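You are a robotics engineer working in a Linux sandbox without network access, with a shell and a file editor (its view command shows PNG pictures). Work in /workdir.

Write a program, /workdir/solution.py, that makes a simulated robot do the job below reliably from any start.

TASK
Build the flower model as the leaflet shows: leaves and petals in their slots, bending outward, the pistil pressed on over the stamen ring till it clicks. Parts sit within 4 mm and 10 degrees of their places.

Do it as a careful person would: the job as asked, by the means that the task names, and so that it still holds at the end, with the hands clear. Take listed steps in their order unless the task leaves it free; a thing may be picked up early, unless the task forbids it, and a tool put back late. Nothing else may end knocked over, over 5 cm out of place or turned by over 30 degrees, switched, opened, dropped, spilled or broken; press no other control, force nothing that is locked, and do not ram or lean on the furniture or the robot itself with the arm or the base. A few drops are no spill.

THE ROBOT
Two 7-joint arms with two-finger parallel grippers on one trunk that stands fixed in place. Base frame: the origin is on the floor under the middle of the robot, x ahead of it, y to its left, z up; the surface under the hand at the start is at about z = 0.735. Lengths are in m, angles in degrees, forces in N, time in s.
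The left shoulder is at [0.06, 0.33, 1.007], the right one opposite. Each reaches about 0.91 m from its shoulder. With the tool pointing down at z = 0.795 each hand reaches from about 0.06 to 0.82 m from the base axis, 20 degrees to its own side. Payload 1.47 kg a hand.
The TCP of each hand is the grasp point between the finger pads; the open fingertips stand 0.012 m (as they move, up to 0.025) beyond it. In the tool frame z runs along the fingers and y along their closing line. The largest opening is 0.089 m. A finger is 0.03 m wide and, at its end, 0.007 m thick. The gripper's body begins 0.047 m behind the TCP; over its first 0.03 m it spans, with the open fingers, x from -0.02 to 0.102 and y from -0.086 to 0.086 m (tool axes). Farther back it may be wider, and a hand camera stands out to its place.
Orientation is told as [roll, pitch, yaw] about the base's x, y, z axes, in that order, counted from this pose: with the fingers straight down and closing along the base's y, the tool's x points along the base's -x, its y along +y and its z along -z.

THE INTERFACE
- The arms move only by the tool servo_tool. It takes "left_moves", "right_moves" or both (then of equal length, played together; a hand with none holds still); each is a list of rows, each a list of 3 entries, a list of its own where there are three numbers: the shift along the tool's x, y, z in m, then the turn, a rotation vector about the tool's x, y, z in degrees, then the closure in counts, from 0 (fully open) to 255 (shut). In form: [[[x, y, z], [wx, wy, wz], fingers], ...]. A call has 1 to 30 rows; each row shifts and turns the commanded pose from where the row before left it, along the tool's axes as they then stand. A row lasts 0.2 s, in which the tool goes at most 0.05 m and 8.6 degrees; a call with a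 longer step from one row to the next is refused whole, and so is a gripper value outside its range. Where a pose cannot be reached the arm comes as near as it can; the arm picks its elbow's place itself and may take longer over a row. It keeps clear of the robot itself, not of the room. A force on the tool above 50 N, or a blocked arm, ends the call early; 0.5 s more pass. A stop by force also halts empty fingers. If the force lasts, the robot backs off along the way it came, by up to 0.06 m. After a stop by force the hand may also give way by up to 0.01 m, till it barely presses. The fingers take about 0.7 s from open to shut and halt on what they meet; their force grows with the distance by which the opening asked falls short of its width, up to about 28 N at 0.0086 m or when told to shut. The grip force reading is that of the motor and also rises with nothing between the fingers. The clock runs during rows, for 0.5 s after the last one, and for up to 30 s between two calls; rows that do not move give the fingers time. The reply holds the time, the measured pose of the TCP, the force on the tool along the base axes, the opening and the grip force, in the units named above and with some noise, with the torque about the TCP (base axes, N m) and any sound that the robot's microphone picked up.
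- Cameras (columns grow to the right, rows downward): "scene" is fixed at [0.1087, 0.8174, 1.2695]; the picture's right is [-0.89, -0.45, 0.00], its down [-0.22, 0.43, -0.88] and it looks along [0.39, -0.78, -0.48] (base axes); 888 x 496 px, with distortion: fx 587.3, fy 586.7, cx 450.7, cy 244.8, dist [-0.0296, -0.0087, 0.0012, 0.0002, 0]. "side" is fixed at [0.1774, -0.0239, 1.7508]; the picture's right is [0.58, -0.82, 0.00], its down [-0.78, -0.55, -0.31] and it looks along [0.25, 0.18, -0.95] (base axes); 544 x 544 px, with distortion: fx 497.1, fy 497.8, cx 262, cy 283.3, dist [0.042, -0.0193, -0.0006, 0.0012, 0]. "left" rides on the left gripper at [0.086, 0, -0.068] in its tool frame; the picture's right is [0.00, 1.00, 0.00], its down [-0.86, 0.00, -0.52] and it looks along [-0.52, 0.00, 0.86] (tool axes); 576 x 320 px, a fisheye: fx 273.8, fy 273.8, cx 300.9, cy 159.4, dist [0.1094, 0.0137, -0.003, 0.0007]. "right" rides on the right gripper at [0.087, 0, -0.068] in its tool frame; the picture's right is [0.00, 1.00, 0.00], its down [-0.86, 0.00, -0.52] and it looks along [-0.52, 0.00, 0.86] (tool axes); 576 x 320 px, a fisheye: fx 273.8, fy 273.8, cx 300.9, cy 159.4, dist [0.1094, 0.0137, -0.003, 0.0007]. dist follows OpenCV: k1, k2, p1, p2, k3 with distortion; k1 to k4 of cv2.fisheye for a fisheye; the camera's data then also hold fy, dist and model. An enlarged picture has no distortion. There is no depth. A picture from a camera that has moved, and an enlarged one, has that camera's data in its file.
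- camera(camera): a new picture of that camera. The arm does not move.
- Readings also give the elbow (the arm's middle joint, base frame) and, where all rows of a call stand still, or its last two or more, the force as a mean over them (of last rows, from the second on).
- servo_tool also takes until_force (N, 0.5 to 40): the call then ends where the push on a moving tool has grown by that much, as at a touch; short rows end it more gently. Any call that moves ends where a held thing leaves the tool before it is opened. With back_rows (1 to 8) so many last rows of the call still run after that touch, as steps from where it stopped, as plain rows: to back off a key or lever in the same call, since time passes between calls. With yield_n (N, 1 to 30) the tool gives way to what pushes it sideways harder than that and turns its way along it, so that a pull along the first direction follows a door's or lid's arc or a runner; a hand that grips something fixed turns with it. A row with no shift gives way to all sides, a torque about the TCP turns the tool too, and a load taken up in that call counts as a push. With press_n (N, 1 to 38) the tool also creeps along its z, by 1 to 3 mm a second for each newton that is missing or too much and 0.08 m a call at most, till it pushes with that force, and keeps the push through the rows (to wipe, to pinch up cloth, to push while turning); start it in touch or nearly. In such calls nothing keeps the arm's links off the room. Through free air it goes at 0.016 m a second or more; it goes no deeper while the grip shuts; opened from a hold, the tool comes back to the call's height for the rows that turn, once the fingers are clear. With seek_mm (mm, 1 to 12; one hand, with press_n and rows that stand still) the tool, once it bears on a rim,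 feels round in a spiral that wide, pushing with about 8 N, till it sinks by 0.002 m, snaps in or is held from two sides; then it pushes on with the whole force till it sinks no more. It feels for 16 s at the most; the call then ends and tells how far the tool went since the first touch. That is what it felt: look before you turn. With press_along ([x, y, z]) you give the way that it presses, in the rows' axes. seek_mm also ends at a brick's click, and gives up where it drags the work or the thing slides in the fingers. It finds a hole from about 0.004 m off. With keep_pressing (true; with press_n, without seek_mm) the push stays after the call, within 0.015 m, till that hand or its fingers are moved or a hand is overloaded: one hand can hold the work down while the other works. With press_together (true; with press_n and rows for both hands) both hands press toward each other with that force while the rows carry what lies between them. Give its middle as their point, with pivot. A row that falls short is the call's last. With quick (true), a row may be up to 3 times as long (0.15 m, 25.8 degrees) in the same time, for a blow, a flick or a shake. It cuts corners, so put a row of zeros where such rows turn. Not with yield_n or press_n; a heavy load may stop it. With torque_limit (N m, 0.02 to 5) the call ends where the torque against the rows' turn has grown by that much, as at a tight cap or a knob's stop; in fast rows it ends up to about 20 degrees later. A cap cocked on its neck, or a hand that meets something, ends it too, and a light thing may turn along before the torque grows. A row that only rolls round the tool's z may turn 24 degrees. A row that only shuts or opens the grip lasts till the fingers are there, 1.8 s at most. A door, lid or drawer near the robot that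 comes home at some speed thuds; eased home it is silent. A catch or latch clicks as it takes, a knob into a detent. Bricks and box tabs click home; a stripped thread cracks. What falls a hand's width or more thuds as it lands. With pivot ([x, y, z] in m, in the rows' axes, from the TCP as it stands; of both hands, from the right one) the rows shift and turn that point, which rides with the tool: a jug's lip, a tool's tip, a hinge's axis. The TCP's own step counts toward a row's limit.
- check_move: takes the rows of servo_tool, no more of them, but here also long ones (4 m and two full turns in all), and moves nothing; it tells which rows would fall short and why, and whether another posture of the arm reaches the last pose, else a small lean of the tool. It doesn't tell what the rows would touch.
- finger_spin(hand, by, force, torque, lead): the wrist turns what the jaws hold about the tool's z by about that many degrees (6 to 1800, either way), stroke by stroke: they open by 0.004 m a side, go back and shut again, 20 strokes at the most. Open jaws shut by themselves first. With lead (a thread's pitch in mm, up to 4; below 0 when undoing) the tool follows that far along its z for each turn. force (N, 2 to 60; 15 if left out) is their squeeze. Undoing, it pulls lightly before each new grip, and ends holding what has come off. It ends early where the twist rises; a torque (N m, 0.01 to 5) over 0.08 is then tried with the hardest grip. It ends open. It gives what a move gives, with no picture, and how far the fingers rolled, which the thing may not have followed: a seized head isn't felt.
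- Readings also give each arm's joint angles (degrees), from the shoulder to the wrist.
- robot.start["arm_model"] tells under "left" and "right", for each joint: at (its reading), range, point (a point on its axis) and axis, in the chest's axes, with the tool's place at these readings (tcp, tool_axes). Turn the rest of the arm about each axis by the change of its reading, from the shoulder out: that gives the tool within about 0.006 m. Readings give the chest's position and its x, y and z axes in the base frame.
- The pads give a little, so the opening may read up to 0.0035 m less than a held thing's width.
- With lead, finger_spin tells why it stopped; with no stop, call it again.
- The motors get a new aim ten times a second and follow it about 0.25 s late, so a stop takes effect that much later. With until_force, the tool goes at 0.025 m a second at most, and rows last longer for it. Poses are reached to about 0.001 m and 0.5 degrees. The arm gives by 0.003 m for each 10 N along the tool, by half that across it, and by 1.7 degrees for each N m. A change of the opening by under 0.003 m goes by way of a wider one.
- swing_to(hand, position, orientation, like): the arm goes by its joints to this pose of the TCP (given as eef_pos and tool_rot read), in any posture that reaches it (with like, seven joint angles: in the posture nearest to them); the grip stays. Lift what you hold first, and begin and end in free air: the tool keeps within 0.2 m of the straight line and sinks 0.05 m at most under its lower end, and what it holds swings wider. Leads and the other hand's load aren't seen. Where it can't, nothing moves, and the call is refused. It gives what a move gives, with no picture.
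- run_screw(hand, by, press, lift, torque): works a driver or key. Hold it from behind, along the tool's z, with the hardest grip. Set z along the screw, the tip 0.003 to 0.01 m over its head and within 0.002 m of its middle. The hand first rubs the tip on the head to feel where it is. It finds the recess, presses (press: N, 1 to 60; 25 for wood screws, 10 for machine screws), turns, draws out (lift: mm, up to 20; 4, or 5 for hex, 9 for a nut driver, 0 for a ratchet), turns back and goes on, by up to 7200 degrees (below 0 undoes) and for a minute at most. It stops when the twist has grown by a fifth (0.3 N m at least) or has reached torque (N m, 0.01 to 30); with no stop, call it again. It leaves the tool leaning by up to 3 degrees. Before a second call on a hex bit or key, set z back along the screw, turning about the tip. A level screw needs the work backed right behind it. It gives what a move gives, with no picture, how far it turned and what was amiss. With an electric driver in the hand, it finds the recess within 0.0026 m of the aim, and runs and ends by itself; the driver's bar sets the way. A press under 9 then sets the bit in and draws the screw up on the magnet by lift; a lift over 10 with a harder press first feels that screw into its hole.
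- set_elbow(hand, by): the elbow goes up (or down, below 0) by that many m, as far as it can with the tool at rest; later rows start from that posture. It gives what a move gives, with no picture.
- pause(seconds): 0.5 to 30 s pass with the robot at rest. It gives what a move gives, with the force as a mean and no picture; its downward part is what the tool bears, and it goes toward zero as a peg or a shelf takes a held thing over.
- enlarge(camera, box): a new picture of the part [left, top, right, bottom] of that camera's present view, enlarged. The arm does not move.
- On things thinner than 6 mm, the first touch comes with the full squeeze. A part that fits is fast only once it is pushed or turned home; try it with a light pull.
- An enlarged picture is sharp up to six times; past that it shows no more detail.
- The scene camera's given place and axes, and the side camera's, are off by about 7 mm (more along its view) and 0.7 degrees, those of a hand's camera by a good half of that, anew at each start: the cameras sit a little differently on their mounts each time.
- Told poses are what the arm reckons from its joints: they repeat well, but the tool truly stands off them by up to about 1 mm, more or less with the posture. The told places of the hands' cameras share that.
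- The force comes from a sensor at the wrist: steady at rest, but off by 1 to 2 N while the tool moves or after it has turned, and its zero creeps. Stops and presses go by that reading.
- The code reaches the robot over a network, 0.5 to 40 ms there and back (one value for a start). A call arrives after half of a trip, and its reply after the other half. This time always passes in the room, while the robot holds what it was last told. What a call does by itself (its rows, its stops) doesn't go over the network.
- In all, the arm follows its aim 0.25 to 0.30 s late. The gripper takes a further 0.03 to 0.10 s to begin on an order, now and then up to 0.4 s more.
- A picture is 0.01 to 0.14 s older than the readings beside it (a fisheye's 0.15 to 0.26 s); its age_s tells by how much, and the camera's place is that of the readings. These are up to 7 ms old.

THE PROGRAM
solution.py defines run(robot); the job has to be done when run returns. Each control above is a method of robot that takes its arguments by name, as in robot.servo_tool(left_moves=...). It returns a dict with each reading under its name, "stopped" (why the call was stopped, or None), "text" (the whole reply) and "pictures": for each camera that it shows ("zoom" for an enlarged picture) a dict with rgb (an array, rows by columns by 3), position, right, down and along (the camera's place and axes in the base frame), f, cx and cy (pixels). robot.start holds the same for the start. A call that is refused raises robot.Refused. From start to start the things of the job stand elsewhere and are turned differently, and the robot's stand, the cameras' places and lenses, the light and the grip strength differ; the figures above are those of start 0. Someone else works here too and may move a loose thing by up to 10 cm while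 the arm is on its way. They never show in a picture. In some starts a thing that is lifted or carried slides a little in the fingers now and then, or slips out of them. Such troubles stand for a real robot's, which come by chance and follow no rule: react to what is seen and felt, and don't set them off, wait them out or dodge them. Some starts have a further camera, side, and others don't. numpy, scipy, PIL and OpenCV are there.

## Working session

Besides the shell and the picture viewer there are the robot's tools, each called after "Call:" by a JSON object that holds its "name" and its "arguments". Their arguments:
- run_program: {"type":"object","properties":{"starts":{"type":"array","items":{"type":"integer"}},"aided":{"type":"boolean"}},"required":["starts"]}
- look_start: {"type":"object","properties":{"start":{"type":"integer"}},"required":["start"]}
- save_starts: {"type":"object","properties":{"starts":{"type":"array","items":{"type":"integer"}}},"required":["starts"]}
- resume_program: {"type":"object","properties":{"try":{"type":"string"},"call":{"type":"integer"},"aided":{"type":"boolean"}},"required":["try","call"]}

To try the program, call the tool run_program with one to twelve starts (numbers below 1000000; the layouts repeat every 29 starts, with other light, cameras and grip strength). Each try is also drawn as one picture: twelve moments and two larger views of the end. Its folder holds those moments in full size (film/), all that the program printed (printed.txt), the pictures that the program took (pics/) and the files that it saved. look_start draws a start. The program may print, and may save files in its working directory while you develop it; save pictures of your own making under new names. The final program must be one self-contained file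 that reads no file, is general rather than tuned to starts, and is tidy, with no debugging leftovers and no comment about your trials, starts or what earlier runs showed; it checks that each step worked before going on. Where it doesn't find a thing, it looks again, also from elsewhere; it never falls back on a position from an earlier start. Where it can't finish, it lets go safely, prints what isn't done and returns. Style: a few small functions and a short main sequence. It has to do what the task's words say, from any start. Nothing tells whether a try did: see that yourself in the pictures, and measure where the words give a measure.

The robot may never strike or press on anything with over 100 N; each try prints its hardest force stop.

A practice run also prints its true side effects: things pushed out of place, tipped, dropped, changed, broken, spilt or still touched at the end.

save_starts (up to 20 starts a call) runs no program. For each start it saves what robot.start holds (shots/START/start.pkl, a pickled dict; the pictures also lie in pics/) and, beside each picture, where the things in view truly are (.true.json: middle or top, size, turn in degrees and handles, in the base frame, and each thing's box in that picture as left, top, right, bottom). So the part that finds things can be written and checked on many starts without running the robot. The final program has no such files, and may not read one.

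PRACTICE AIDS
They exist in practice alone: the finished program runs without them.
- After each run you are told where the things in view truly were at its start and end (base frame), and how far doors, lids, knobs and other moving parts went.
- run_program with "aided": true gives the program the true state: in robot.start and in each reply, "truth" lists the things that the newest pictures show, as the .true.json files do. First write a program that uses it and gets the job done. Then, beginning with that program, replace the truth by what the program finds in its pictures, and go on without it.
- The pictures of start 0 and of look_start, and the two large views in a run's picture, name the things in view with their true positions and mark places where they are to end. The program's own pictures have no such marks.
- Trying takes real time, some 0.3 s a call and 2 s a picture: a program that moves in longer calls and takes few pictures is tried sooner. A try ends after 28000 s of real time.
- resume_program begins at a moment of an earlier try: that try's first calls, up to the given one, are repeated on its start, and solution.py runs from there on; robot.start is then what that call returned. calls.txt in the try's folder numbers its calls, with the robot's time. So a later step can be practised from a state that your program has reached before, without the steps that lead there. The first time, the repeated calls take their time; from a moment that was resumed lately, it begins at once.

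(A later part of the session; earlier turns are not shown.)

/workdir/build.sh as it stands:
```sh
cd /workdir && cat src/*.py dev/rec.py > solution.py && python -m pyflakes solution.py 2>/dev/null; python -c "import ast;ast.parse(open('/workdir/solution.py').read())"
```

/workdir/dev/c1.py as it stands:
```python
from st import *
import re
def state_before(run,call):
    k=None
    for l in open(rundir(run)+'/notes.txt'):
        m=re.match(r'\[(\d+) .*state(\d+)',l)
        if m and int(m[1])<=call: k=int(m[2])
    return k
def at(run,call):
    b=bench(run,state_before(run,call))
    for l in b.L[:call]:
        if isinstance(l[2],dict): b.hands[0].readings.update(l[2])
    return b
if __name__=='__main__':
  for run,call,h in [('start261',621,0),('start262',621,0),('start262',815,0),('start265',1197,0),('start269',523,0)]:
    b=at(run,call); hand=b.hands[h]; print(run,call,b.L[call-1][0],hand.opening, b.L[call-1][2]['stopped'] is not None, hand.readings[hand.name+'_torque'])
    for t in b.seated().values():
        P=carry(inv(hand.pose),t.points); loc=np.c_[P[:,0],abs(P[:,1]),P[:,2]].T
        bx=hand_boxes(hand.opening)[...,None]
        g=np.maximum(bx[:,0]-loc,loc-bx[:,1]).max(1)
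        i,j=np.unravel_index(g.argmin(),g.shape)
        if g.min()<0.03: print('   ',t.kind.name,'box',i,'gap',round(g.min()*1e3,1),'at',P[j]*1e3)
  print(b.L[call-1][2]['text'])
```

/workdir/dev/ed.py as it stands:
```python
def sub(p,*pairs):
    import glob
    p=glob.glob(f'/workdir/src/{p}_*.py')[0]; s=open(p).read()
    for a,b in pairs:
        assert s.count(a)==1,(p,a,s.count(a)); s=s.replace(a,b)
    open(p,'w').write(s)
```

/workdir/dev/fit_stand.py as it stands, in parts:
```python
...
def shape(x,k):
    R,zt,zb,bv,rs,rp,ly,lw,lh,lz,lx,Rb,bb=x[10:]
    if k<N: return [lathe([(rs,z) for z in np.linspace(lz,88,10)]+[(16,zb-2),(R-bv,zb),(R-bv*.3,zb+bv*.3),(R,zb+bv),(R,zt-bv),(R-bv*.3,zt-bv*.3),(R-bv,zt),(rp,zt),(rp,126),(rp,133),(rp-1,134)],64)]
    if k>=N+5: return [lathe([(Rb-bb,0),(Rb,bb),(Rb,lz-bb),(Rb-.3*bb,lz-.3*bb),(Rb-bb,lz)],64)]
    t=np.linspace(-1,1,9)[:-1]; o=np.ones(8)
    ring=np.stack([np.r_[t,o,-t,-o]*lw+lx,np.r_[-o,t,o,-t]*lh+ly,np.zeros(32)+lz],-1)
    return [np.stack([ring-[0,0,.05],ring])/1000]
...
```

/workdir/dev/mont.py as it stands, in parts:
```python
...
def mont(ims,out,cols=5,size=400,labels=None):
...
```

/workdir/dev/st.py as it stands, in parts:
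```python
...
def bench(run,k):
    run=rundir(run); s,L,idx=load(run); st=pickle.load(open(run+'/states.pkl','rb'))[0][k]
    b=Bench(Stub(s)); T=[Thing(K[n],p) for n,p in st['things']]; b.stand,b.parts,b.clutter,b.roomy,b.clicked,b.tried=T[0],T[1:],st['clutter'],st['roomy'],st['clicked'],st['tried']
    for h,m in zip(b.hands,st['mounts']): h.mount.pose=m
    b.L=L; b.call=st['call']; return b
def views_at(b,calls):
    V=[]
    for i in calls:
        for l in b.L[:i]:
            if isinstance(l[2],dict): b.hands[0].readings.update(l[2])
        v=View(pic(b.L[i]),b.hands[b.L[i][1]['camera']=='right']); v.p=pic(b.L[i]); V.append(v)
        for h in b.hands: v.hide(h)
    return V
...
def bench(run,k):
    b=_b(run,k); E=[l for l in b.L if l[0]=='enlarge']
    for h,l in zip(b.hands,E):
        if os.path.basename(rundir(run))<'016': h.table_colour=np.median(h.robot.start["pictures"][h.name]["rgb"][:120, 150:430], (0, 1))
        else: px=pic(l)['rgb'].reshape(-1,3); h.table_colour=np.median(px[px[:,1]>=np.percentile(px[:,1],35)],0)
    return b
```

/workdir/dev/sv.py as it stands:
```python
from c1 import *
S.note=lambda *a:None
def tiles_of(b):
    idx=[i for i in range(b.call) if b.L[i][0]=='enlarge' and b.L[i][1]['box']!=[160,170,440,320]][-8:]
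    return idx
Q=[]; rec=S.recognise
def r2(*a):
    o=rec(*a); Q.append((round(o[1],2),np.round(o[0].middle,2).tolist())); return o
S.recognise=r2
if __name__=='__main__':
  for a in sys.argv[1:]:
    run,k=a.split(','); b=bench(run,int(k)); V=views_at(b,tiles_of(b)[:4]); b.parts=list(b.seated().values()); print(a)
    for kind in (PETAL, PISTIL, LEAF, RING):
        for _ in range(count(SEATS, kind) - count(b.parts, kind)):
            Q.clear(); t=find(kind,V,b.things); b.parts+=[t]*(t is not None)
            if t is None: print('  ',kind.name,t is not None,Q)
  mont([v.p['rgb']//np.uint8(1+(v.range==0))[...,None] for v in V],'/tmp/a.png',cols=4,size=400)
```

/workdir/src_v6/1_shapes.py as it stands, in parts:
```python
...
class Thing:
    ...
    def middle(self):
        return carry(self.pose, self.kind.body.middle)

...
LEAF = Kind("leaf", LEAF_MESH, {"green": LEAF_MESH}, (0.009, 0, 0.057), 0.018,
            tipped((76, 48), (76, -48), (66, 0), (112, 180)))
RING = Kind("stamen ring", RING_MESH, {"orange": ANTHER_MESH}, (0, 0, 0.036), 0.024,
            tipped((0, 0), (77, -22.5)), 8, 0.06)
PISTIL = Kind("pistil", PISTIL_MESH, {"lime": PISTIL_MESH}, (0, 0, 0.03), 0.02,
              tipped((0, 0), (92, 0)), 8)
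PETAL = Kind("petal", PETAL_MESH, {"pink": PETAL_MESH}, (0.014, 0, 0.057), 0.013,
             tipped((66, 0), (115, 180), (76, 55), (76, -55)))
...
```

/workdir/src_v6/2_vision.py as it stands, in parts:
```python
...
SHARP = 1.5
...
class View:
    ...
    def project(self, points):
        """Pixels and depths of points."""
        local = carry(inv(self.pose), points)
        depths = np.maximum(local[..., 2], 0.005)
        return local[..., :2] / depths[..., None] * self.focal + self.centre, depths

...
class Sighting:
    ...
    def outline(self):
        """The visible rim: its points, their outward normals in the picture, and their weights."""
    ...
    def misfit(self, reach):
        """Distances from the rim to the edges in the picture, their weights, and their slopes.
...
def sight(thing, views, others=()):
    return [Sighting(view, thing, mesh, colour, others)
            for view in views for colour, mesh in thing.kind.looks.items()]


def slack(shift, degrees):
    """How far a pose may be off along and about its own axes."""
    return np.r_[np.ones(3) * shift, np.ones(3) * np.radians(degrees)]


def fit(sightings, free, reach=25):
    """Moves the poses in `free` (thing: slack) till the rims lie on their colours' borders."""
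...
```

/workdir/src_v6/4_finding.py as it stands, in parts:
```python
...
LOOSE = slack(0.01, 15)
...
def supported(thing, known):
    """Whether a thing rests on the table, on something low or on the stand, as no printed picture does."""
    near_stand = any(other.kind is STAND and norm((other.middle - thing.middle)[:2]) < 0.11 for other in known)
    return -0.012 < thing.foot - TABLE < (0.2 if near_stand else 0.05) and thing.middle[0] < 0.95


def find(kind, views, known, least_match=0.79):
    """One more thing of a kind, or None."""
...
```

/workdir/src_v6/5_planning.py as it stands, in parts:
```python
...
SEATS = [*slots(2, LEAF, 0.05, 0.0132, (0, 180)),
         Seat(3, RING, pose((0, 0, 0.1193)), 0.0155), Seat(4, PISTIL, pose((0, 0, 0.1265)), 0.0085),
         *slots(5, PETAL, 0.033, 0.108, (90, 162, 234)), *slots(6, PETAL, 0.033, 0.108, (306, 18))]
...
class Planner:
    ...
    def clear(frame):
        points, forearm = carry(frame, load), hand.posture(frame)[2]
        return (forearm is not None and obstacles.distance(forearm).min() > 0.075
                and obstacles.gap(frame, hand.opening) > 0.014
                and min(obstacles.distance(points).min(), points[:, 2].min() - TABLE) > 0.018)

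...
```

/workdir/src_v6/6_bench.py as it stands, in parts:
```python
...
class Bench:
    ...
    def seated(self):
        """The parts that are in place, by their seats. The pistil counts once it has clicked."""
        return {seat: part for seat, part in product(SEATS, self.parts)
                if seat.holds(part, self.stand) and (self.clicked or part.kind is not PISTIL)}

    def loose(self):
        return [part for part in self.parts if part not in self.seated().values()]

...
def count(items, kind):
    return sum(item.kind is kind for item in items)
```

```bash
cd /workdir; cat src/7_actions.py; cat dev/st.py dev/sm.py; cat dev/rec.py
```

```text
# ---------------------------------------------------------------- handling

FEELING_ABOUT = ((0, 0), (0, 0), (1.2, 0), (-1.2, 0), (0, 1.2), (0, -1.2))
CLEAR_OF_FLOWER = 0.125
MOST_SETBACKS = 10
MOST_ROUNDS = 70


def take(bench, grasp):
    """Goes down to a thing, looks whether it still lies there, and shuts the fingers on it."""
    hand, thing = grasp.hand, grasp.part
    note("take", hand.name, thing.kind.name, thing.middle, grasp)
    planned, opening = grasp.aim()
    bench.tried.append(planned)
    hand.swing_over(planned)
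    hand.grip(opening)
    hand.move(standoff(planned), until_force=8)
    bench.measure(thing)
    tool, _ = grasp.aim()
    note("   shift", (tool - planned)[:3, 3] * 1e3, apart(planned, tool)[1])
    if not alike(planned, tool, 0.008, 15):
        raise Setback(f"the {thing.kind.name} has moved")
    hand.slide(between(tool, standoff(tool), 0.7), 0.005, until_force=5)
    hand.slide(tool, 0.004, until_force=5)
    if not alike(hand.pose, tool, 0.004, 5):
        raise Setback(f"the fingers met something beside the {thing.kind.name}")
    hand.grip(0)
    note("   width", hand.opening, hand.readings[hand.name + "_contact_force"])
    if not hand.holding or abs(hand.opening - grasp.pinch.width) > 0.008:
        raise Setback(f"the fingers missed the {thing.kind.name}")


def rise(hand):
    """Takes a hand straight up till it is clear of the flower, and then on into free air."""
    low = hand.pose
    if low[2, 3] < CRUISE - 0.02:
        hand.travel(raised(low, min(CLEAR_OF_FLOWER, CRUISE - low[2, 3])), 0.02)
        hand.travel(hand.gate(low))


def leave(hand, opening):
    tool = hand.pose
    hand.grip(opening)
    hand.travel(standoff(tool), 0.008)
    hand.travel(hand.gate(tool))


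def convey(bench, grasp, tool, headroom):
    """Brings a held part above a tool pose: gently and low where the way is clear, else by a swing."""
    hand = grasp.hand
    stops = next((way for way in low_ways(bench, grasp, tool, headroom) if hand.can_pass([*way, tool])), None)
    note("   convey", stops and [round(float(s[2, 3] - TABLE), 2) for s in stops])
    if stops is None:
        rise(hand)
        return hand.swing_over(tool)
    for stop in stops:
        hand.travel(stop, 0.02)


def lay_down(bench, grasp, tool):
    note("lay down", tool[:3, 3])
    hand = grasp.hand
    bench.tried.append(tool)
    bench.park(bench.other(hand))
    convey(bench, grasp, tool, 0.05)
    for height, step in ((0.02, 0.03), (0, 0.002)):
        if hand.slide(raised(tool, height), step, until_force=4)["stopped"]:
            break
    leave(hand, 0.065)


def push_clear(bench, part):
    """Pushes a part that cannot be gripped into the open, with the shut fingertips."""
    hand, tool, shift = plan_push(bench, part)
    note("drag", hand.name, part.kind.name, part.middle, shift, tool[:3, 2])
    bench.tried.append(tool)
    hand.swing_over(tool)
    hand.grip(0)
    hand.move(standoff(tool), until_force=6)
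    if hand.slide(tool, 0.004, until_force=4)["stopped"]:
        hand.travel(raised(hand.pose, 0.002))
    hand.slide(pose(shift) @ hand.pose, 0.005, until_force=6)
    rise(hand)


def seating_pose(bench, hand, part, seat):
    """The tool pose that puts a held part, as last seen, in a seat."""
    return seat.goal_for(part, bench.stand) @ inv(part.pose) @ hand.pose


def bring_over(bench, grasp, seats):
    """Brings a held part over the seat that suits its grip best, and sees how it sits in the fingers."""
    hand, part, obstacles = grasp.hand, grasp.part, bench.obstacles([grasp.part])
    opening = grasp.pinch.width + 0.002
    options = [(ease(hand, goal[None] @ grasp.hold, opening)[0], seat, goal @ grasp.hold)
               for seat in seats for goal in seat.goals(bench.stand.pose)]
    seat, tool = cheapest(options, lambda seat, tool: (obstacles.cost(hand, tool, opening), (seat, tool)),
                          f"the way to the {part.kind.name}'s seat is blocked")
    convey(bench, grasp, tool, CLEAR_OF_FLOWER)
    bench.other(hand).swing(plan_watch(bench, grasp, tool))
    part.pose = hand.pose @ inv(grasp.hold)
    bench.measure(part, reach=50)
    tool = seating_pose(bench, hand, part, seat)
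    note("   seat", SEATS.index(seat), "in hand", inv(grasp.pinch.contact) @ grasp.hold @ inv(hand.pose) @ part.pose @ grasp.pinch.contact, "gap", obstacles.gap(tool, opening) * 1e3)
    if obstacles.gap(tool, opening) < -0.0025 or hand.posture(tool)[0] == np.inf:
        raise Setback(f"the {part.kind.name} sits badly in the fingers")
    return seat


def steer(hand, part, tool, step, force=None):
    """Moves a held part near the stand; given a force, it stops at a touch."""
    hold = inv(hand.pose) @ part.pose
    hand.slide(tool, step, force)
    part.pose = hand.pose @ hold
    if not hand.holding:
        raise Setback(f"the {part.kind.name} slipped out")


def push_home(bench, hand, part, tool):
    """Pushes a held part down, harder once it has gone in a little; the pistil till it clicks."""
    hand.heard_click = False
    steer(hand, part, raised(tool, -MM), MM, 6)
    if part.kind is PISTIL:
        if not hand.heard_click:
            steer(hand, part, raised(tool, -0.006), MM, 15)
        bench.clicked = hand.heard_click
    elif 0.002 < (hand.pose - tool)[2, 3] < 0.0105:
        steer(hand, part, raised(tool, -MM), MM, 9)


def insert(bench, hand, part, seat):
    """Lowers a held part into its seat till it is felt and seen to sit there."""
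    steer(hand, part, raised(seating_pose(bench, hand, part, seat), CLEAR_OF_FLOWER), 0.03)
    for offset in FEELING_ABOUT:
        steer(hand, part, raised(seating_pose(bench, hand, part, seat), seat.depth + 0.012), 0.03, 6)
        bench.inspect(part)
        aside = (bench.stand.pose @ seat.pose)[:3, :2] @ offset * MM
        tool = pose(aside) @ seating_pose(bench, hand, part, seat)
        note("   hover", inv(bench.stand.pose @ seat.pose) @ part.pose)
        steer(hand, part, raised(tool, seat.depth + 0.003), 0.003, 5)
        push_home(bench, hand, part, tool)
        note("   left to go", (bench.stand.pose @ seat.pose)[:3, :3].T @ (hand.pose - tool)[:3, 3] * 1e3, hand.readings[hand.name + "_contact_force"])
        bench.inspect(part)
        note("   sits", inv(bench.stand.pose @ seat.pose) @ part.pose)
        home = bench.clicked if part.kind is PISTIL else alike(hand.pose, tool, 0.0035, 5)
        if home and seat.holds(part, bench.stand, 0.0055):
            return
        steer(hand, part, raised(hand.pose, 0.012), 0.003, 8)
    raise Setback(f"the {part.kind.name} does not go in")


def release(bench, hand, part):
    """Opens the fingers as far as the neighbours let them, and draws back."""
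    obstacles = bench.obstacles([part])
    openings = np.minimum(hand.opening + np.array([0.028, 0.02, 0.014, 0.008, 0.004]), WIDEST)
    leave(hand, next((o for o in openings if obstacles.gap(hand.pose, o) > 0.0015), openings[-1]))


def handle(bench, planner, seats):
    """Takes a part to one of the seats; if its grip does not allow that, lays it down handier."""
    grasp = planner.grasp(may_seat=bool(seats)) or planner.grasp(may_seat=False, leeway=0.004)
    if grasp is None:
        return push_clear(bench, planner.parts[len(bench.tried) % len(planner.parts)])
    take(bench, grasp)
    hand, taken = grasp.hand, grasp.hand.pose
    try:
        hand.travel(raised(taken, 0.05), 0.008)
        if grasp.direct:
            seat = bring_over(bench, grasp, seats)
            insert(bench, hand, grasp.part, seat)
            grasp.part.pose = seat.goal_for(grasp.part, bench.stand)
            release(bench, hand, grasp.part)
            bench.tried.clear()
    finally:
        if hand.holding:
            if grasp.direct:
                rise(hand)
            lay_down(bench, grasp, planner.place(grasp, taken))


def add_part(bench):
    """Works on a part of the leaflet's next step."""
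    seats = [seat for seat in bench.empty_seats() if seat.step == bench.empty_seats()[0].step]
    parts = [part for part in bench.loose() if part.kind is seats[0].kind]
    if not parts:
        raise Setback(f"no {seats[0].kind.name} is in sight")
    goals = [goal for seat in seats for goal in seat.goals(bench.stand.pose)]
    handle(bench, Planner(bench, parts, goals, [bench.stand.pose[:3, 3]]), seats)


def carry_stand(bench, site, lane):
    """Carries the stand by its peg, just above whatever lies along the lane."""
    grasp = plan_carry(bench, site)
    points = bench.obstacles([bench.stand, *bench.seated().values()]).points
    height = points[cdist(points[:, :2], lane[:, :2]).min(1) < 0.07, 2].max(initial=TABLE) - TABLE + 0.01
    take(bench, grasp)
    hand, hold = grasp.hand, inv(bench.stand.pose) @ grasp.hand.pose
    hand.move(raised(hand.pose, min(height, 0.04)), 0.003)
    hand.move(raised(site @ hold, min(height, 0.04)), 0.012, until_force=6)
    hand.slide(site @ hold, 0.002, until_force=8)
    bench.shift_stand(site)
    leave(hand, 0.03)


def fetch_stand(bench):
    """Lays aside a part that is in the stand's way, or else brings the stand to a handy site."""
    site, lane, blocking = plan_site(bench)
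    note("site", site[:3, 3], [p.kind.name for p in blocking])
    bench.tried.append(site)
    if blocking:
        goals = [goal for seat in SEATS if seat.kind is blocking[0].kind for goal in seat.goals(site)]
        handle(bench, Planner(bench, blocking[:1], goals[:3], lane), [])
    else:
        carry_stand(bench, site, lane)
    bench.tried.clear()


def withdraw(hand):
    """After a setback: sets down what the hand still holds, and takes the hand up into free air."""
    with suppress(Setback):
        if hand.holding:
            hand.slide(raised(hand.pose, TABLE + 0.03 - hand.pose[2, 3]), 0.02, until_force=3)
            hand.grip(hand.opening + 0.015)
        if hand.pose[2, 3] < CRUISE - 0.06:
            hand.slide(standoff(hand.pose), 0.008, until_force=10)
        if hand.pose[2, 3] < CRUISE - 0.03:
            hand.slide(hand.gate(hand.pose), 0.03)


def run(robot):
    bench = Bench(robot)
    setbacks = 0
    for _ in range(MOST_ROUNDS):
        try:
            bench.survey(vantage=max(setbacks - 1, 0))
            if not bench.empty_seats():
                print("The flower is built.")
                return
            if handy(bench.stand) or count(bench.seated(), RING):
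                add_part(bench)
            else:
                fetch_stand(bench)
            setbacks = 0
        except Setback as setback:
            print(f"Setback: {setback}")
            note("SETBACK", setback)
            for hand in bench.hands:
                withdraw(hand)
            setbacks += 1
            if setbacks == MOST_SETBACKS:
                break
    print("Not done:", ", ".join(f"{seat.kind.name} of step {seat.step}" for seat in bench.empty_seats()))
from load import *
S=lib(); exec(open('/workdir/dev/rec.py').read(),S.__dict__); globals().update({k:v for k,v in S.__dict__.items() if k[0]!='_'})
K={k.name:k for k in(STAND,LEAF,RING,PISTIL,PETAL)}
def rundir(r): return sorted(glob.glob('/workdir/runs/*'+r))[-1]
def bench(run,k):
    run=rundir(run); s,L,idx=load(run); st=pickle.load(open(run+'/states.pkl','rb'))[0][k]
    b=Bench(Stub(s)); T=[Thing(K[n],p) for n,p in st['things']]; b.stand,b.parts,b.clutter,b.roomy,b.clicked,b.tried=T[0],T[1:],st['clutter'],st['roomy'],st['clicked'],st['tried']
    for h,m in zip(b.hands,st['mounts']): h.mount.pose=m
    b.L=L; b.call=st['call']; return b
def views_at(b,calls):
    V=[]
    for i in calls:
        for l in b.L[:i]:
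            if isinstance(l[2],dict): b.hands[0].readings.update(l[2])
        v=View(pic(b.L[i]),b.hands[b.L[i][1]['camera']=='right']); v.p=pic(b.L[i]); V.append(v)
        for h in b.hands: v.hide(h)
    return V
def tr(p):
    u=p.pose[2,:3]; return np.degrees(np.arccos(u[2])).round(),np.degrees(np.arctan2(u[1],-u[0])).round(),round((p.foot-TABLE)*1e3,1)
_b=bench
def bench(run,k):
    b=_b(run,k); E=[l for l in b.L if l[0]=='enlarge']
    for h,l in zip(b.hands,E):
        if os.path.basename(rundir(run))<'016': h.table_colour=np.median(h.robot.start["pictures"][h.name]["rgb"][:120, 150:430], (0, 1))
        else: px=pic(l)['rgb'].reshape(-1,3); h.table_colour=np.median(px[px[:,1]>=np.percentile(px[:,1],35)],0)
    return b
import sys,re,glob
for run in sys.argv[1:]:
  for d in sorted(glob.glob('/workdir/runs/'+run)):
    out=[];cur=''
    for l in open(d+'/notes.txt'):
        m=re.match(r'\[(\d+) ([\d.]+)\] +(.*)',l)
        if not m: continue
        i,t,s=m.groups()
        if s.startswith('take'):
            w=s.split(); 
            try: g=re.search(r'w=(\S+) way=(\(.*\)) tilt=(\d+).*skew=(\S+) direct=(\w)',s).groups()
            except: g=('?',)*5
            out.append(f"\n {i} {w[1][0].upper()} {w[2][:5]} w{g[0][2:]} {g[1].replace(' ','')} t{g[2]}"+('' if g[3]=='None' else ' sk'+g[3])+(' D' if g[4]=='T' else ''))
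        elif s.startswith('seat'): out.append('s'+s.split()[1])
        elif s.startswith('left to go'): out.append(re.search(r', (\S+)\]',s).group(1))
        elif s.startswith('convey None'): out.append('SWING')
        elif s.startswith('lay down'): out.append('lay')
        elif s.startswith('drag'): out.append('\n '+i+' DRAG')
        elif s.startswith('REFUSED'): out.append('R')
        elif s.startswith('SETBACK'): out.append('!'+s[8:].replace('the ','')[-22:])
        elif 'thud' in s: out.append('THUD')
    print(d[-12:],' '.join(out).replace(' R R',' RR').replace('R R','RR'))


# ======== dev recorder
import pickle as _pk, time as _tm, traceback as _tb
_LOG = []; _TXT = []; _STATES = []; _PICS = []
MOST_ROUNDS = 34; MOST_SETBACKS = 6
def _fmt(x):
    if isinstance(x, np.ndarray) and x.shape == (4, 4): return str(np.round(x[:3, 3] * 1e3, 1).tolist()) + str(np.round(Rotation.from_matrix(x[:3, :3]).as_rotvec(True), 1).tolist())
    if isinstance(x, (np.ndarray, float, np.floating)): return str(np.round(np.float64(x), 3 if np.abs(x).max() < 1.1 else 1).tolist())
    if isinstance(x, Grasp):
        k = int(np.abs(x.pinch.holds - x.hold).sum((1, 2)).argmin())
        w = list(product(range(-175, 180, 10), (0, 180), (-7, 0, 7), (5, 10)))[k]
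        t, o = x.aim()
        return f"w={x.pinch.width} way={w} tilt={np.degrees(np.arccos(-t[2, 2])):.0f} open={o:.3f} skew={x.skew} direct={x.direct}"
    if isinstance(x, Bench):
        _STATES.append(dict(call=len(_LOG), things=[(t.kind.name, t.pose) for t in x.things], clutter=np.float32(x.clutter), roomy=x.roomy, mounts=[h.mount.pose for h in x.hands], clicked=x.clicked, tried=list(x.tried)))
        return f"state{len(_STATES) - 1}"
    if isinstance(x, list) and x and isinstance(x[0], list) and x[0] and isinstance(x[0][0], Sighting):
        ims = {}
        for s in sum(x, []):
            im = ims.setdefault(id(s.view), np.uint8(np.clip(s.view.light * 170 * (1.1, 1, .85), 0, 255))[..., ::-1].copy())
            for q in s.view.project(s.outline()[0])[0]: cv2.circle(im, tuple(np.int32(q * 16).tolist()), 14, (255, 255, 0), -1, cv2.LINE_AA, 4)
        h = max(i.shape[0] for i in ims.values()); name = f"f{len(_PICS)}"
        _PICS.append(cv2.imencode('.jpg', np.hstack([np.pad(i, ((0, h - i.shape[0]), (0, 0), (0, 0))) for i in ims.values()]), [1, 80])[1])
        return name
    return str(x)
def note(*a):
    _TXT.append(f"[{len(_LOG)} {_LOG[-1][3] if _LOG else 0}] " + " ".join(map(_fmt, a)))
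class _Rec:
    def __init__(s, r): s.r = r; s.start = r.start; s.Refused = r.Refused; s.t = 0
    def __getattr__(s, n):
        def f(**k):
            try: o = getattr(s.r, n)(**k)
            except s.r.Refused as e:
                _LOG.append((n, k, str(e), s.t)); note('REFUSED', n, e); raise
            s.t = o.get('clock', s.t)
            c = dict(o); c['pictures'] = {a: {x: y for x, y in p.items() if x != 'rgb'} for a, p in o['pictures'].items()}
            _LOG.append((n, k, c, s.t))
            for l in o['text'].split('\n'):
                if n not in ('enlarge', 'camera') and not l.startswith(('left_', 'right_', 'clock', 'chest', 'left joints', 'right joints', 'stops so far')): note('   >>', l[:150])
            return o
        return f
_run = run
def run(robot):
    t = _tm.process_time()
    try: _run(_Rec(robot))
    except Exception: note(_tb.format_exc()); raise
    finally:
        note('cpu', _tm.process_time() - t)
        _pk.dump((dict(robot.start), _LOG), open('log.pkl', 'wb')); open('notes.txt', 'w').write('\n'.join(_TXT) + '\n')
        _pk.dump((_STATES, _PICS), open('states.pkl', 'wb'))
```

```bash
cd /workdir/dev; export OMP_NUM_THREADS=1; cat ed.py; cat > e1.py <<'E'
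from ed import sub
sub(2,('''        agrees = (outer - inner > 0.8) & (outer < 99)
        if reach <= SHARP:
''','''        agrees = (outer - inner > 0.8) & (outer < 99)
        on_border = agrees & (abs(border) < 1)
        if reach <= SHARP:
'''),('''        self.matched, self.expected = lengths @ close, lengths.sum()
''','''        self.matched, self.expected = lengths @ (close | on_border), lengths.sum()
        self.old = lengths @ close
'''))
E
python e1.py; cd ..; sh build.sh; cd dev
cat > md.py <<'E'
from sv import *
m0=S.match; last={}
def m2(s):
    q=m0(s); last[round(q,6)]=sum(x.old for x in s)/max(sum(x.expected for x in s),12); return q
S.match=m2
def r2(*a):
    o=rec(*a); Q.append((round(float(o[1]),2),round(float(last.get(round(o[1],6),0)),2),bool(supported(o[0],a[3])),np.round(o[0].middle,2).tolist())); return o
S.recognise=r2
for a in sys.argv[1:]:
    run,k=a.split(','); b=bench('start'+run,int(k)); V=views_at(b,tiles_of(b)[:4]); b.parts=list(b.seated().values()); out=[a]
    for kind in (PETAL, PISTIL, LEAF, RING):
        out.append(kind.name[:3])
        for _ in range(count(SEATS, kind) - count(b.parts, kind)):
            Q.clear(); t=find(kind,V,b.things); b.parts+=[t]*(t is not None); q=max([x for x in Q if x[2]],default=(0,0)); out.append(f'{q[0]}/{q[1]}')
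    out.append(' FALSE')
    for kind in (PETAL, PISTIL, LEAF, RING):
        Q.clear(); t=find(kind,V,b.things); q=max([x for x in Q if x[2]],default=(0,0)); out.append(f'{q[0]}/{q[1]}'+(str(q[3]) if q[0]>0.65 else ''))
    print(' '.join(out).replace('0.','.'),flush=True)
E
(timeout 550 python md.py 339,8 339,9 333,0 334,0 335,0 336,0 337,0 338,0 339,0 333,5 335,5 > /tmp/o1 2>&1 &  timeout 550 python md.py 334,8 334,9 340,0 341,0 342,0 343,0 344,0 340,8 342,8 343,8 >/tmp/o2 2>&1; wait); cat /tmp/o1 /tmp/o2
```

```text
def sub(p,*pairs):
    import glob
    p=glob.glob(f'/workdir/src/{p}_*.py')[0]; s=open(p).read()
    for a,b in pairs:
        assert s.count(a)==1,(p,a,s.count(a)); s=s.replace(a,b)
    open(p,'w').write(s)
339,8 pet 1.0/1.0 1.0/1.0 1.0/1.0 1.0/1.0 1.0/1.0 pis .86/.66 lea sta  FALSE .69/.69[.92, .03, .79] .54/.4 .54/.41 0/0
339,9 pet 1.0/1.0 1.0/1.0 1.0/1.0 .99/.99 1.0/1.0 pis .87/.61 lea sta  FALSE .4/.39 .33/.33 .54/.44 0/0
333,0 pet 1.0/1.0 1.0/1.0 1.0/1.0 1.0/1.0 .98/.98 pis .99/.98 lea .99/.96 1.0/.95 sta .98/.93  FALSE .72/.68[.93, -.1, .78] .39/.36 .55/.44 0/0
334,0 pet 1.0/1.0 1.0/.99 1.0/1.0 1.0/1.0 .97/.95 pis .99/.97 lea .96/.94 1.0/.98 sta 1.0/.94  FALSE .53/.48 .4/.33 .52/.49 0/0
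335,0 pet 1.0/1.0 1.0/1.0 1.0/1.0 1.0/1.0 1.0/.99 pis 1.0/.97 lea .99/.94 .97/.96 sta 1.0/.96  FALSE .39/.35 .32/.3 .51/.44 0/0
336,0 pet .98/.98 1.0/1.0 .98/.98 .99/.99 1.0/1.0 pis .98/.95 lea .93/.91 1.0/.96 sta .99/.96  FALSE .47/.39 .29/.2 .52/.48 0/0
337,0 pet 1.0/1.0 .99/.99 .98/.97 1.0/.99 .96/.95 pis .98/.98 lea .99/.99 .97/.96 sta 1.0/.99  FALSE .37/.36 .26/.18 .56/.5 0/0
338,0 pet 1.0/1.0 1.0/1.0 1.0/.97 1.0/1.0 1.0/1.0 pis 1.0/1.0 lea .94/.83 .99/.94 sta .98/.92  FALSE .55/.55 .25/.22 .56/.52 0/0
339,0 pet .99/.98 1.0/.99 1.0/1.0 1.0/1.0 1.0/1.0 pis .99/.96 lea .99/.97 1.0/.98 sta 1.0/1.0  FALSE .73/.73[.92, .03, .79] .33/.26 .56/.46 0/0
333,5 pet 1.0/1.0 1.0/.99 1.0/1.0 1.0/1.0 .97/.93 pis 1.0/.96 lea 1.0/.99 sta .98/.93  FALSE .7/.64[.94, -.08, .77] .37/.36 .57/.5 0/0
335,5 pet 1.0/1.0 1.0/.99 1.0/1.0 1.0/1.0 1.0/1.0 pis .99/.92 lea .94/.94 sta 1.0/.98  FALSE .93/.7[.41, -.1, .74] .28/.25 .56/.45 0/0
334,8 pet 1.0/1.0 .99/.99 1.0/1.0 1.0/1.0 .98/.96 pis .85/.75 lea sta  FALSE .46/.43 .51/.38 .54/.45 0/0
334,9 pet 1.0/1.0 .99/.99 1.0/1.0 1.0/1.0 .97/.95 pis .82/.77 lea sta  FALSE .51/.48 .46/.45 .55/.48 0/0
340,0 pet 1.0/1.0 .99/.99 1.0/1.0 1.0/.99 .92/.91 pis .99/.95 lea .99/.98 .97/.96 sta .99/.99  FALSE .52/.46 .27/.24 .52/.46 0/0
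341,0 pet 1.0/.98 1.0/1.0 1.0/1.0 .97/.97 1.0/1.0 pis .99/.96 lea .98/.98 .97/.9 sta .9/.87  FALSE .67/.61[.92, -.17, .8] .32/.27 .53/.43 0/0
342,0 pet 1.0/.97 .99/.98 .99/.98 1.0/.99 .9/.87 pis 1.0/.99 lea .99/.97 .95/.93 sta 1.0/.96  FALSE .57/.56 .29/.28 .53/.48 0/0
343,0 pet 1.0/1.0 1.0/1.0 1.0/1.0 .98/.98 1.0/1.0 pis 1.0/.97 lea .98/.91 .99/.96 sta 1.0/.97  FALSE .47/.45 .29/.24 .55/.47 0/0
344,0 pet 1.0/1.0 1.0/1.0 1.0/1.0 .98/.98 .99/.99 pis 1.0/.99 lea .98/.97 .99/.95 sta 1.0/1.0  FALSE .42/.4 .27/.19 .55/.46 0/0
340,8 pet 1.0/1.0 1.0/1.0 1.0/.99 .95/.94 pis lea sta  FALSE 0/0 .67/.63[.51, -.02, .88] .54/.46 0/0
342,8 pet 1.0/1.0 1.0/1.0 .98/.98 .88/.86 pis lea sta  FALSE .57/.55 .49/.49 .53/.48 0/0
343,8 pet 1.0/1.0 .98/.98 .99/.99 pis lea sta  FALSE .46/.44 .4/.34 .55/.47 .84/.8[.49, -.01, .88]
```

```bash
cd /workdir/dev; export OMP_NUM_THREADS=1; cat > pv2.py <<'E'
from sv import *
ims=[]
b=bench('start335',5); V=views_at(b,tiles_of(b)[:4]); b.parts=list(b.seated().values())
for kind in (PETAL, PISTIL, LEAF, RING):
    for _ in range(count(SEATS, kind) - count(b.parts, kind)): b.parts+=filter(None,[find(kind,V,b.things)])
print([(p.kind.name,p.middle) for p in b.parts])
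t=find(PETAL,V,b.things)
seen=sight(t,V,b.things); fit(seen,{t:LOOSE},5)
print([(round(s.matched),round(s.expected)) for s in seen],t.middle)
for s in seen:
        v=s.view; P,N,Ln=s.outline(); px=v.project(P)[0]; c=np.int32(v.project(t.middle[None])[0][0]); R=75;Z=3
        im=cv2.copyMakeBorder(v.p['rgb'],100,100,100,100,0)[c[1]-R+100:c[1]+R+100,c[0]-R+100:c[0]+R+100]
        if im.shape[:2]!=(2*R,2*R): continue
        im=cv2.resize(im,None,fx=Z,fy=Z,interpolation=cv2.INTER_CUBIC)
        g,w,_=s.misfit(SHARP)
        for p,gg,ww in zip(px,g,w/Ln): cv2.circle(im,tuple(np.int32((p-c+R+0.5)*Z)),1,(255,0,0) if abs(gg)>1.2 else (0,0,255) if ww>1 else (0,0,0),-1)
        ims.append(im)
mont(ims,'/tmp/a.png',cols=4,size=330)
E
python pv2.py; python sm.py '017_*335' '017_*341' '017_*342'
```

```text
[('leaf', array([0.57, 0.02, 0.79])), ('petal', array([ 0.41, -0.1 ,  0.76])), ('petal', array([ 0.44, -0.25,  0.74])), ('petal', array([0.48, 0.19, 0.74])), ('petal', array([ 0.66, -0.33,  0.74])), ('petal', array([ 0.71, -0.17,  0.74])), ('pistil', array([0.5 , 0.4 , 0.77])), ('leaf', array([0.69, 0.34, 0.75])), ('stamen ring', array([0.75, 0.16, 0.76]))]
[(3, 3), (0, 2), (4, 4), (1, 3)] [ 0.4  -0.1   0.74]
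017_start335 
 19 L stand w008 (5,180,0,10) t5 
 50 L leaf w037 (-65,0,7,10) t4 lay 
 85 L leaf w037 (-5,180,0,10) t60 D s0 0.151 
 133 L leaf w037 (-65,180,0,5) t3 sk0 !fingers missed leaf 
 162 L leaf w037 (-55,0,0,5) t6 sk0 !fingers missed leaf 
 191 L leaf w037 (-45,180,7,5) t16 sk20 !fingers missed leaf 
 222 L leaf w007 (-55,180,7,5) t47 D s1 0.106 
 270 L stame w044 (15,180,0,10) t14 D s2 -0.666 
 316 L pisti w019 (-5,0,0,10) t4 D s3 -1.1 
 363 L petal w051 (-35,180,0,10) t30 D s6 -0.667 
 410 R petal w051 (-25,180,0,10) t40 D s4 -0.604 
 456 R petal w051 (-45,0,7,10) t20 D s5 -0.773 
 502 R petal w051 (-75,0,0,10) t11 lay 
 538 R petal w051 (-45,0,7,10) t20 D THUD !: held thing left tool 
 568 L petal w051 (-55,0,7,5) t10 D s8 -0.269 
 614 R petal w051 (-85,0,0,5) t13 lay 
 649 L petal w051 (-45,0,7,10) t20 D s7 -1.099
017_start341 
 19 L petal w051 (-65,0,0,10) t1 lay 
 53 R petal w051 (-65,0,0,10) t1 lay 
 87 R stand w008 (-5,0,0,10) t5 !fingers missed stand 
 114 R stand w008 (-5,0,0,10) t5 
 145 R leaf w037 (-5,180,0,5) t58 D s0 0.122 
 191 L leaf w037 (-65,0,0,10) t5 !: held thing left tool 
 220 L leaf w037 (-65,0,0,10) t4 lay 
 254 L leaf w037 (-5,180,0,10) t62 D s1 -1.1 
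 301 L leaf w037 (-85,180,-7,10) t30 lay 
 335 R leaf w037 (-5,180,0,10) t59 D s1 1.3 
 383 L stame w044 (25,0,0,10) t51 D s2 -0.687 
 430 L pisti w019 (-95,0,0,5) t6 lay 
 464 L pisti w019 (-65,0,-7,5) t27 D s3 -2.0 
 512 L petal w051 (-35,0,0,10) t31 D s6 -0.985 
 559 R petal w051 (-35,0,0,10) t29 D s4 -0.879 
 606 R petal w051 (-55,0,7,5) t10 D s5 0.124 
 653 R petal w051 (-75,0,-7,10) t10 sk0 !: held thing left tool 
 681 R petal w051 (-75,180,0,10) t10 lay 
 716 R petal w051 (-45,0,7,10) t21 D s7 -0.937 
 762 R petal w051 (-45,0,7,5) t28 D s8 -1.6
017_start342 
 19 R stand w008 (5,180,0,10) t5 
 50 L leaf w037 (-75,0,0,5) t17 lay 
 84 L leaf w037 (-5,180,0,10) t60 D s1 1.5 
 131 R leaf w007 (55,0,0,5) t55 D s0 -0.273 
 178 R stame w044 (5,0,0,10) t5 D !ers missed stamen ring 
 205 R stame w044 (5,0,0,10) t5 D s2 0.023 
 253 L pisti w019 (-5,180,0,10) t4 D s3 -2.0 
 301 R petal w051 (-25,180,7,10) t40 D s5 -0.894 
 348 R petal w051 (-45,0,7,10) t20 D s4 -0.512 
 396 R petal w051 (-45,0,7,10) t21 D s6 -1.6 
 443 R petal w051 (-65,180,0,10) t0 lay 
 477 R petal w051 (-45,0,7,10) t21 D s7 -0.837 
 525 R petal w051 (-65,0,0,10) t8 lay 
 560 R petal w051 (-35,0,7,5) t30 D s8 -0.058
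```

View /tmp/a.png

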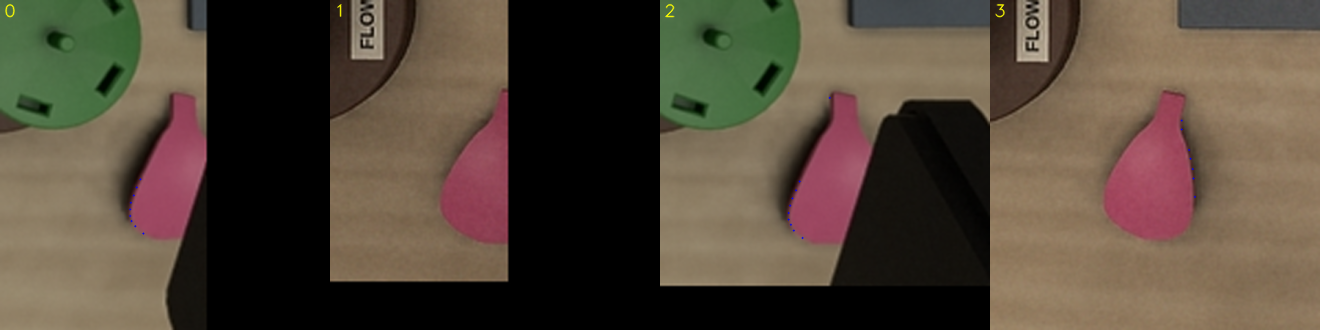

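```bash
cd /workdir; grep -B7 -A1 "fingers missed" runs/017_start335/notes.txt runs/017_start341/notes.txt runs/017_start342/notes.txt -h | grep -v "riders\|] stand\|survey" | cut -c1-200; cd dev; cat lg.py; python lg.py 342,180,190
```

```text
[133 230.8] take left leaf [0.692, 0.341, 0.745] w=0.037 way=(-65, 180, 0, 5) tilt=3 open=0.051 skew=0 direct=False
[139 249.6] follow [('leaf', [692.1, 339.7, 745.0], ['57/57', '38/50'])] f7
[139 249.6]    shift [0.075, -0.95, 0.086] 0.65
[142 257.1]    width 0.008 [0.2, -1.0, 3.0]
[142 257.1] SETBACK the fingers missed the leaf
[143 257.9]    >> stopped in row 1 (left hand): the force on the tool changed by as much as was asked; the commanded pose now lies on the row's line, as far along as th
--
[162 280.2] take left leaf [0.693, 0.342, 0.745] w=0.037 way=(-55, 0, 0, 5) tilt=6 open=0.051 skew=0 direct=False
[168 301.6] follow [('leaf', [692.7, 341.0, 746.2], ['46/52', '38/50'])] f9
[168 301.6]    shift [-0.5, -1.4, 0.7] 0.933
[171 308.9]    width 0.009 [0.1, -0.9, 2.6]
[171 308.9] SETBACK the fingers missed the leaf
[172 309.8]    >> stopped in row 1 (left hand): the force on the tool changed by as much as was asked; the commanded pose now lies on the row's line, as far along as th
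--
[191 335.7] take left leaf [0.694, 0.341, 0.745] w=0.037 way=(-45, 180, 7, 5) tilt=16 open=0.054 skew=20 direct=False
[197 356.6] follow [('leaf', [694.1, 340.1, 744.5], ['60/60', '39/50'])] f11
[197 356.6]    shift [0.016, -0.929, -0.62] 0.533
[200 364.1]    width 0.009 [0.6, -0.4, 2.2]
[200 364.1] SETBACK the fingers missed the leaf
[201 365.0]    >> stopped in row 1 (left hand): the force on the tool changed by as much as was asked; the commanded pose now lies on the row's line, as far along as th
--
[87 160.5] site [0.452, -0.048, 0.735] []
[87 160.5]    cost 1.003
[87 160.5] take right stand [0.743, -0.109, 0.801] w=0.008 way=(-5, 0, 0, 10) tilt=5 open=0.030 skew=None direct=False
[93 177.7] follow [('stand', [743.0, -108.7, 801.2], ['90/90', '29/29', '64/64', '3/4'])] f2
[93 177.7]    shift [0.095, 0.472, 0.269] 0.006
[96 185.3]    width 0.0 [0.0, -0.1, 0.0]
[96 185.3] SETBACK the fingers missed the stand
--
[178 310.1] take right stamen ring [0.631, -0.1, 0.758] w=0.044 way=(5, 0, 0, 10) tilt=5 open=0.058 skew=None direct=True
[184 328.3] follow [('stamen ring', [632.5, -99.8, 757.5], ['65/66', '87/89'])] f13
[184 328.3]    shift [0.977, -0.408, -0.477] 0.596
[187 335.8]    width 0.0 [-0.1, 0.1, -0.1]
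[187 335.8] SETBACK the fingers missed the stamen ring
[205 357.4] follow [('leaf', [399.8, -6.0, 795.8], ['32/32', '32/32', '40/46', '46/46'])] f14
from load import *
for a in sys.argv[1:]:
    r,i0,i1=a.split(','); s,L,idx=load(sorted(glob.glob('/workdir/runs/*start'+r))[-1]); print(a)
    for i in range(int(i0),int(i1)):
        n,k,o,t=L[i]
        if n in('enlarge','check_move'): continue
        h=k.get('hand') or ('left' if 'left_moves' in k else 'right'); f=lambda v,m=1:' '.join('%.0f'%(x*m) for x in v)
        print(' ',i,n[:2],h[0],('-> '+f(k['position'],1e3)+' like '+f(k['like'])) if n=='swing_to' else '', 'REF' if isinstance(o,str) else '| '+f(o[h+'_eef_pos'],1e3)+' q '+f(o[h+'_joint angles'])+' w%.1f'%(1e3*o[h+'_gripper_width'])+' F '+f(o[h+'_contact_force'])+(' STOP' if o['stopped'] else ''))
342,180,190
  180 se r  | 628 -104 840 q 46 36 -30 95 25 52 138 w57.9 F -0 -0 0
  181 pa r  | 628 -104 841 q 46 36 -30 95 25 52 138 w57.9 F -0 -0 0
  184 se r  | 629 -103 824 q 45 37 -29 96 26 49 138 w57.9 F 0 0 -0
  185 se r  | 632 -101 786 q 44 41 -28 95 28 45 137 w57.9 F 0 0 0
  186 se r  | 632 -101 786 q 44 41 -28 95 28 45 137 w0.0 F -0 0 -0
  187 se r  | 628 -105 840 q 46 35 -30 96 25 51 139 w0.0 F 0 0 -0
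  188 se r  | 628 -105 1045 q 45 27 -33 74 17 79 145 w0.0 F 0 -0 0
  189 sw r -> 413 -212 1247 like 21 -38 2 116 -7 71 24 | 413 -211 1247 q 20 -38 2 116 -7 71 24 w0.0 F 1 -2 0
```

```bash
cd /workdir/dev; cat > e1.py <<'E'
from ed import sub
sub(2,('''        self.old = lengths @ close
''',''))
sub(4,('''def find(kind, views, known, least_match=0.79):''','''def find(kind, views, known, least_match=GOOD_MATCH):'''),
('''LOOSE = slack(0.01, 15)
''','''LOOSE = slack(0.01, 15)
GOOD_MATCH, FAIR_MATCH = 0.79, 0.6
'''))
sub(6,('''                self.parts += filter(None, [find(kind, tiles, self.things)])
''','''                least_match = FAIR_MATCH if vantage and not count(self.loose(), kind) else GOOD_MATCH
                self.parts += filter(None, [find(kind, tiles, self.things, least_match)])
'''),('least_match=0.79 if self.parts else 0.45','GOOD_MATCH if self.parts else 0.45'))
E
python e1.py; cd ..; sh build.sh; sed -n 300,312p runs/017_start339/calls.txt | cut -c1-150
```

```text
300 564.3 s servo_tool
301 568.2 s servo_tool
302 569.5 s servo_tool
303 572.5 s servo_tool
304 572.6 s check_move
305 573.7 s servo_tool
306 577.1 s servo_tool
307 580.7 s servo_tool
308 582.0 s servo_tool
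309 584.0 s swing_to
310 585.6 s servo_tool
311 587.2 s swing_to
312 589.0 s pause
```

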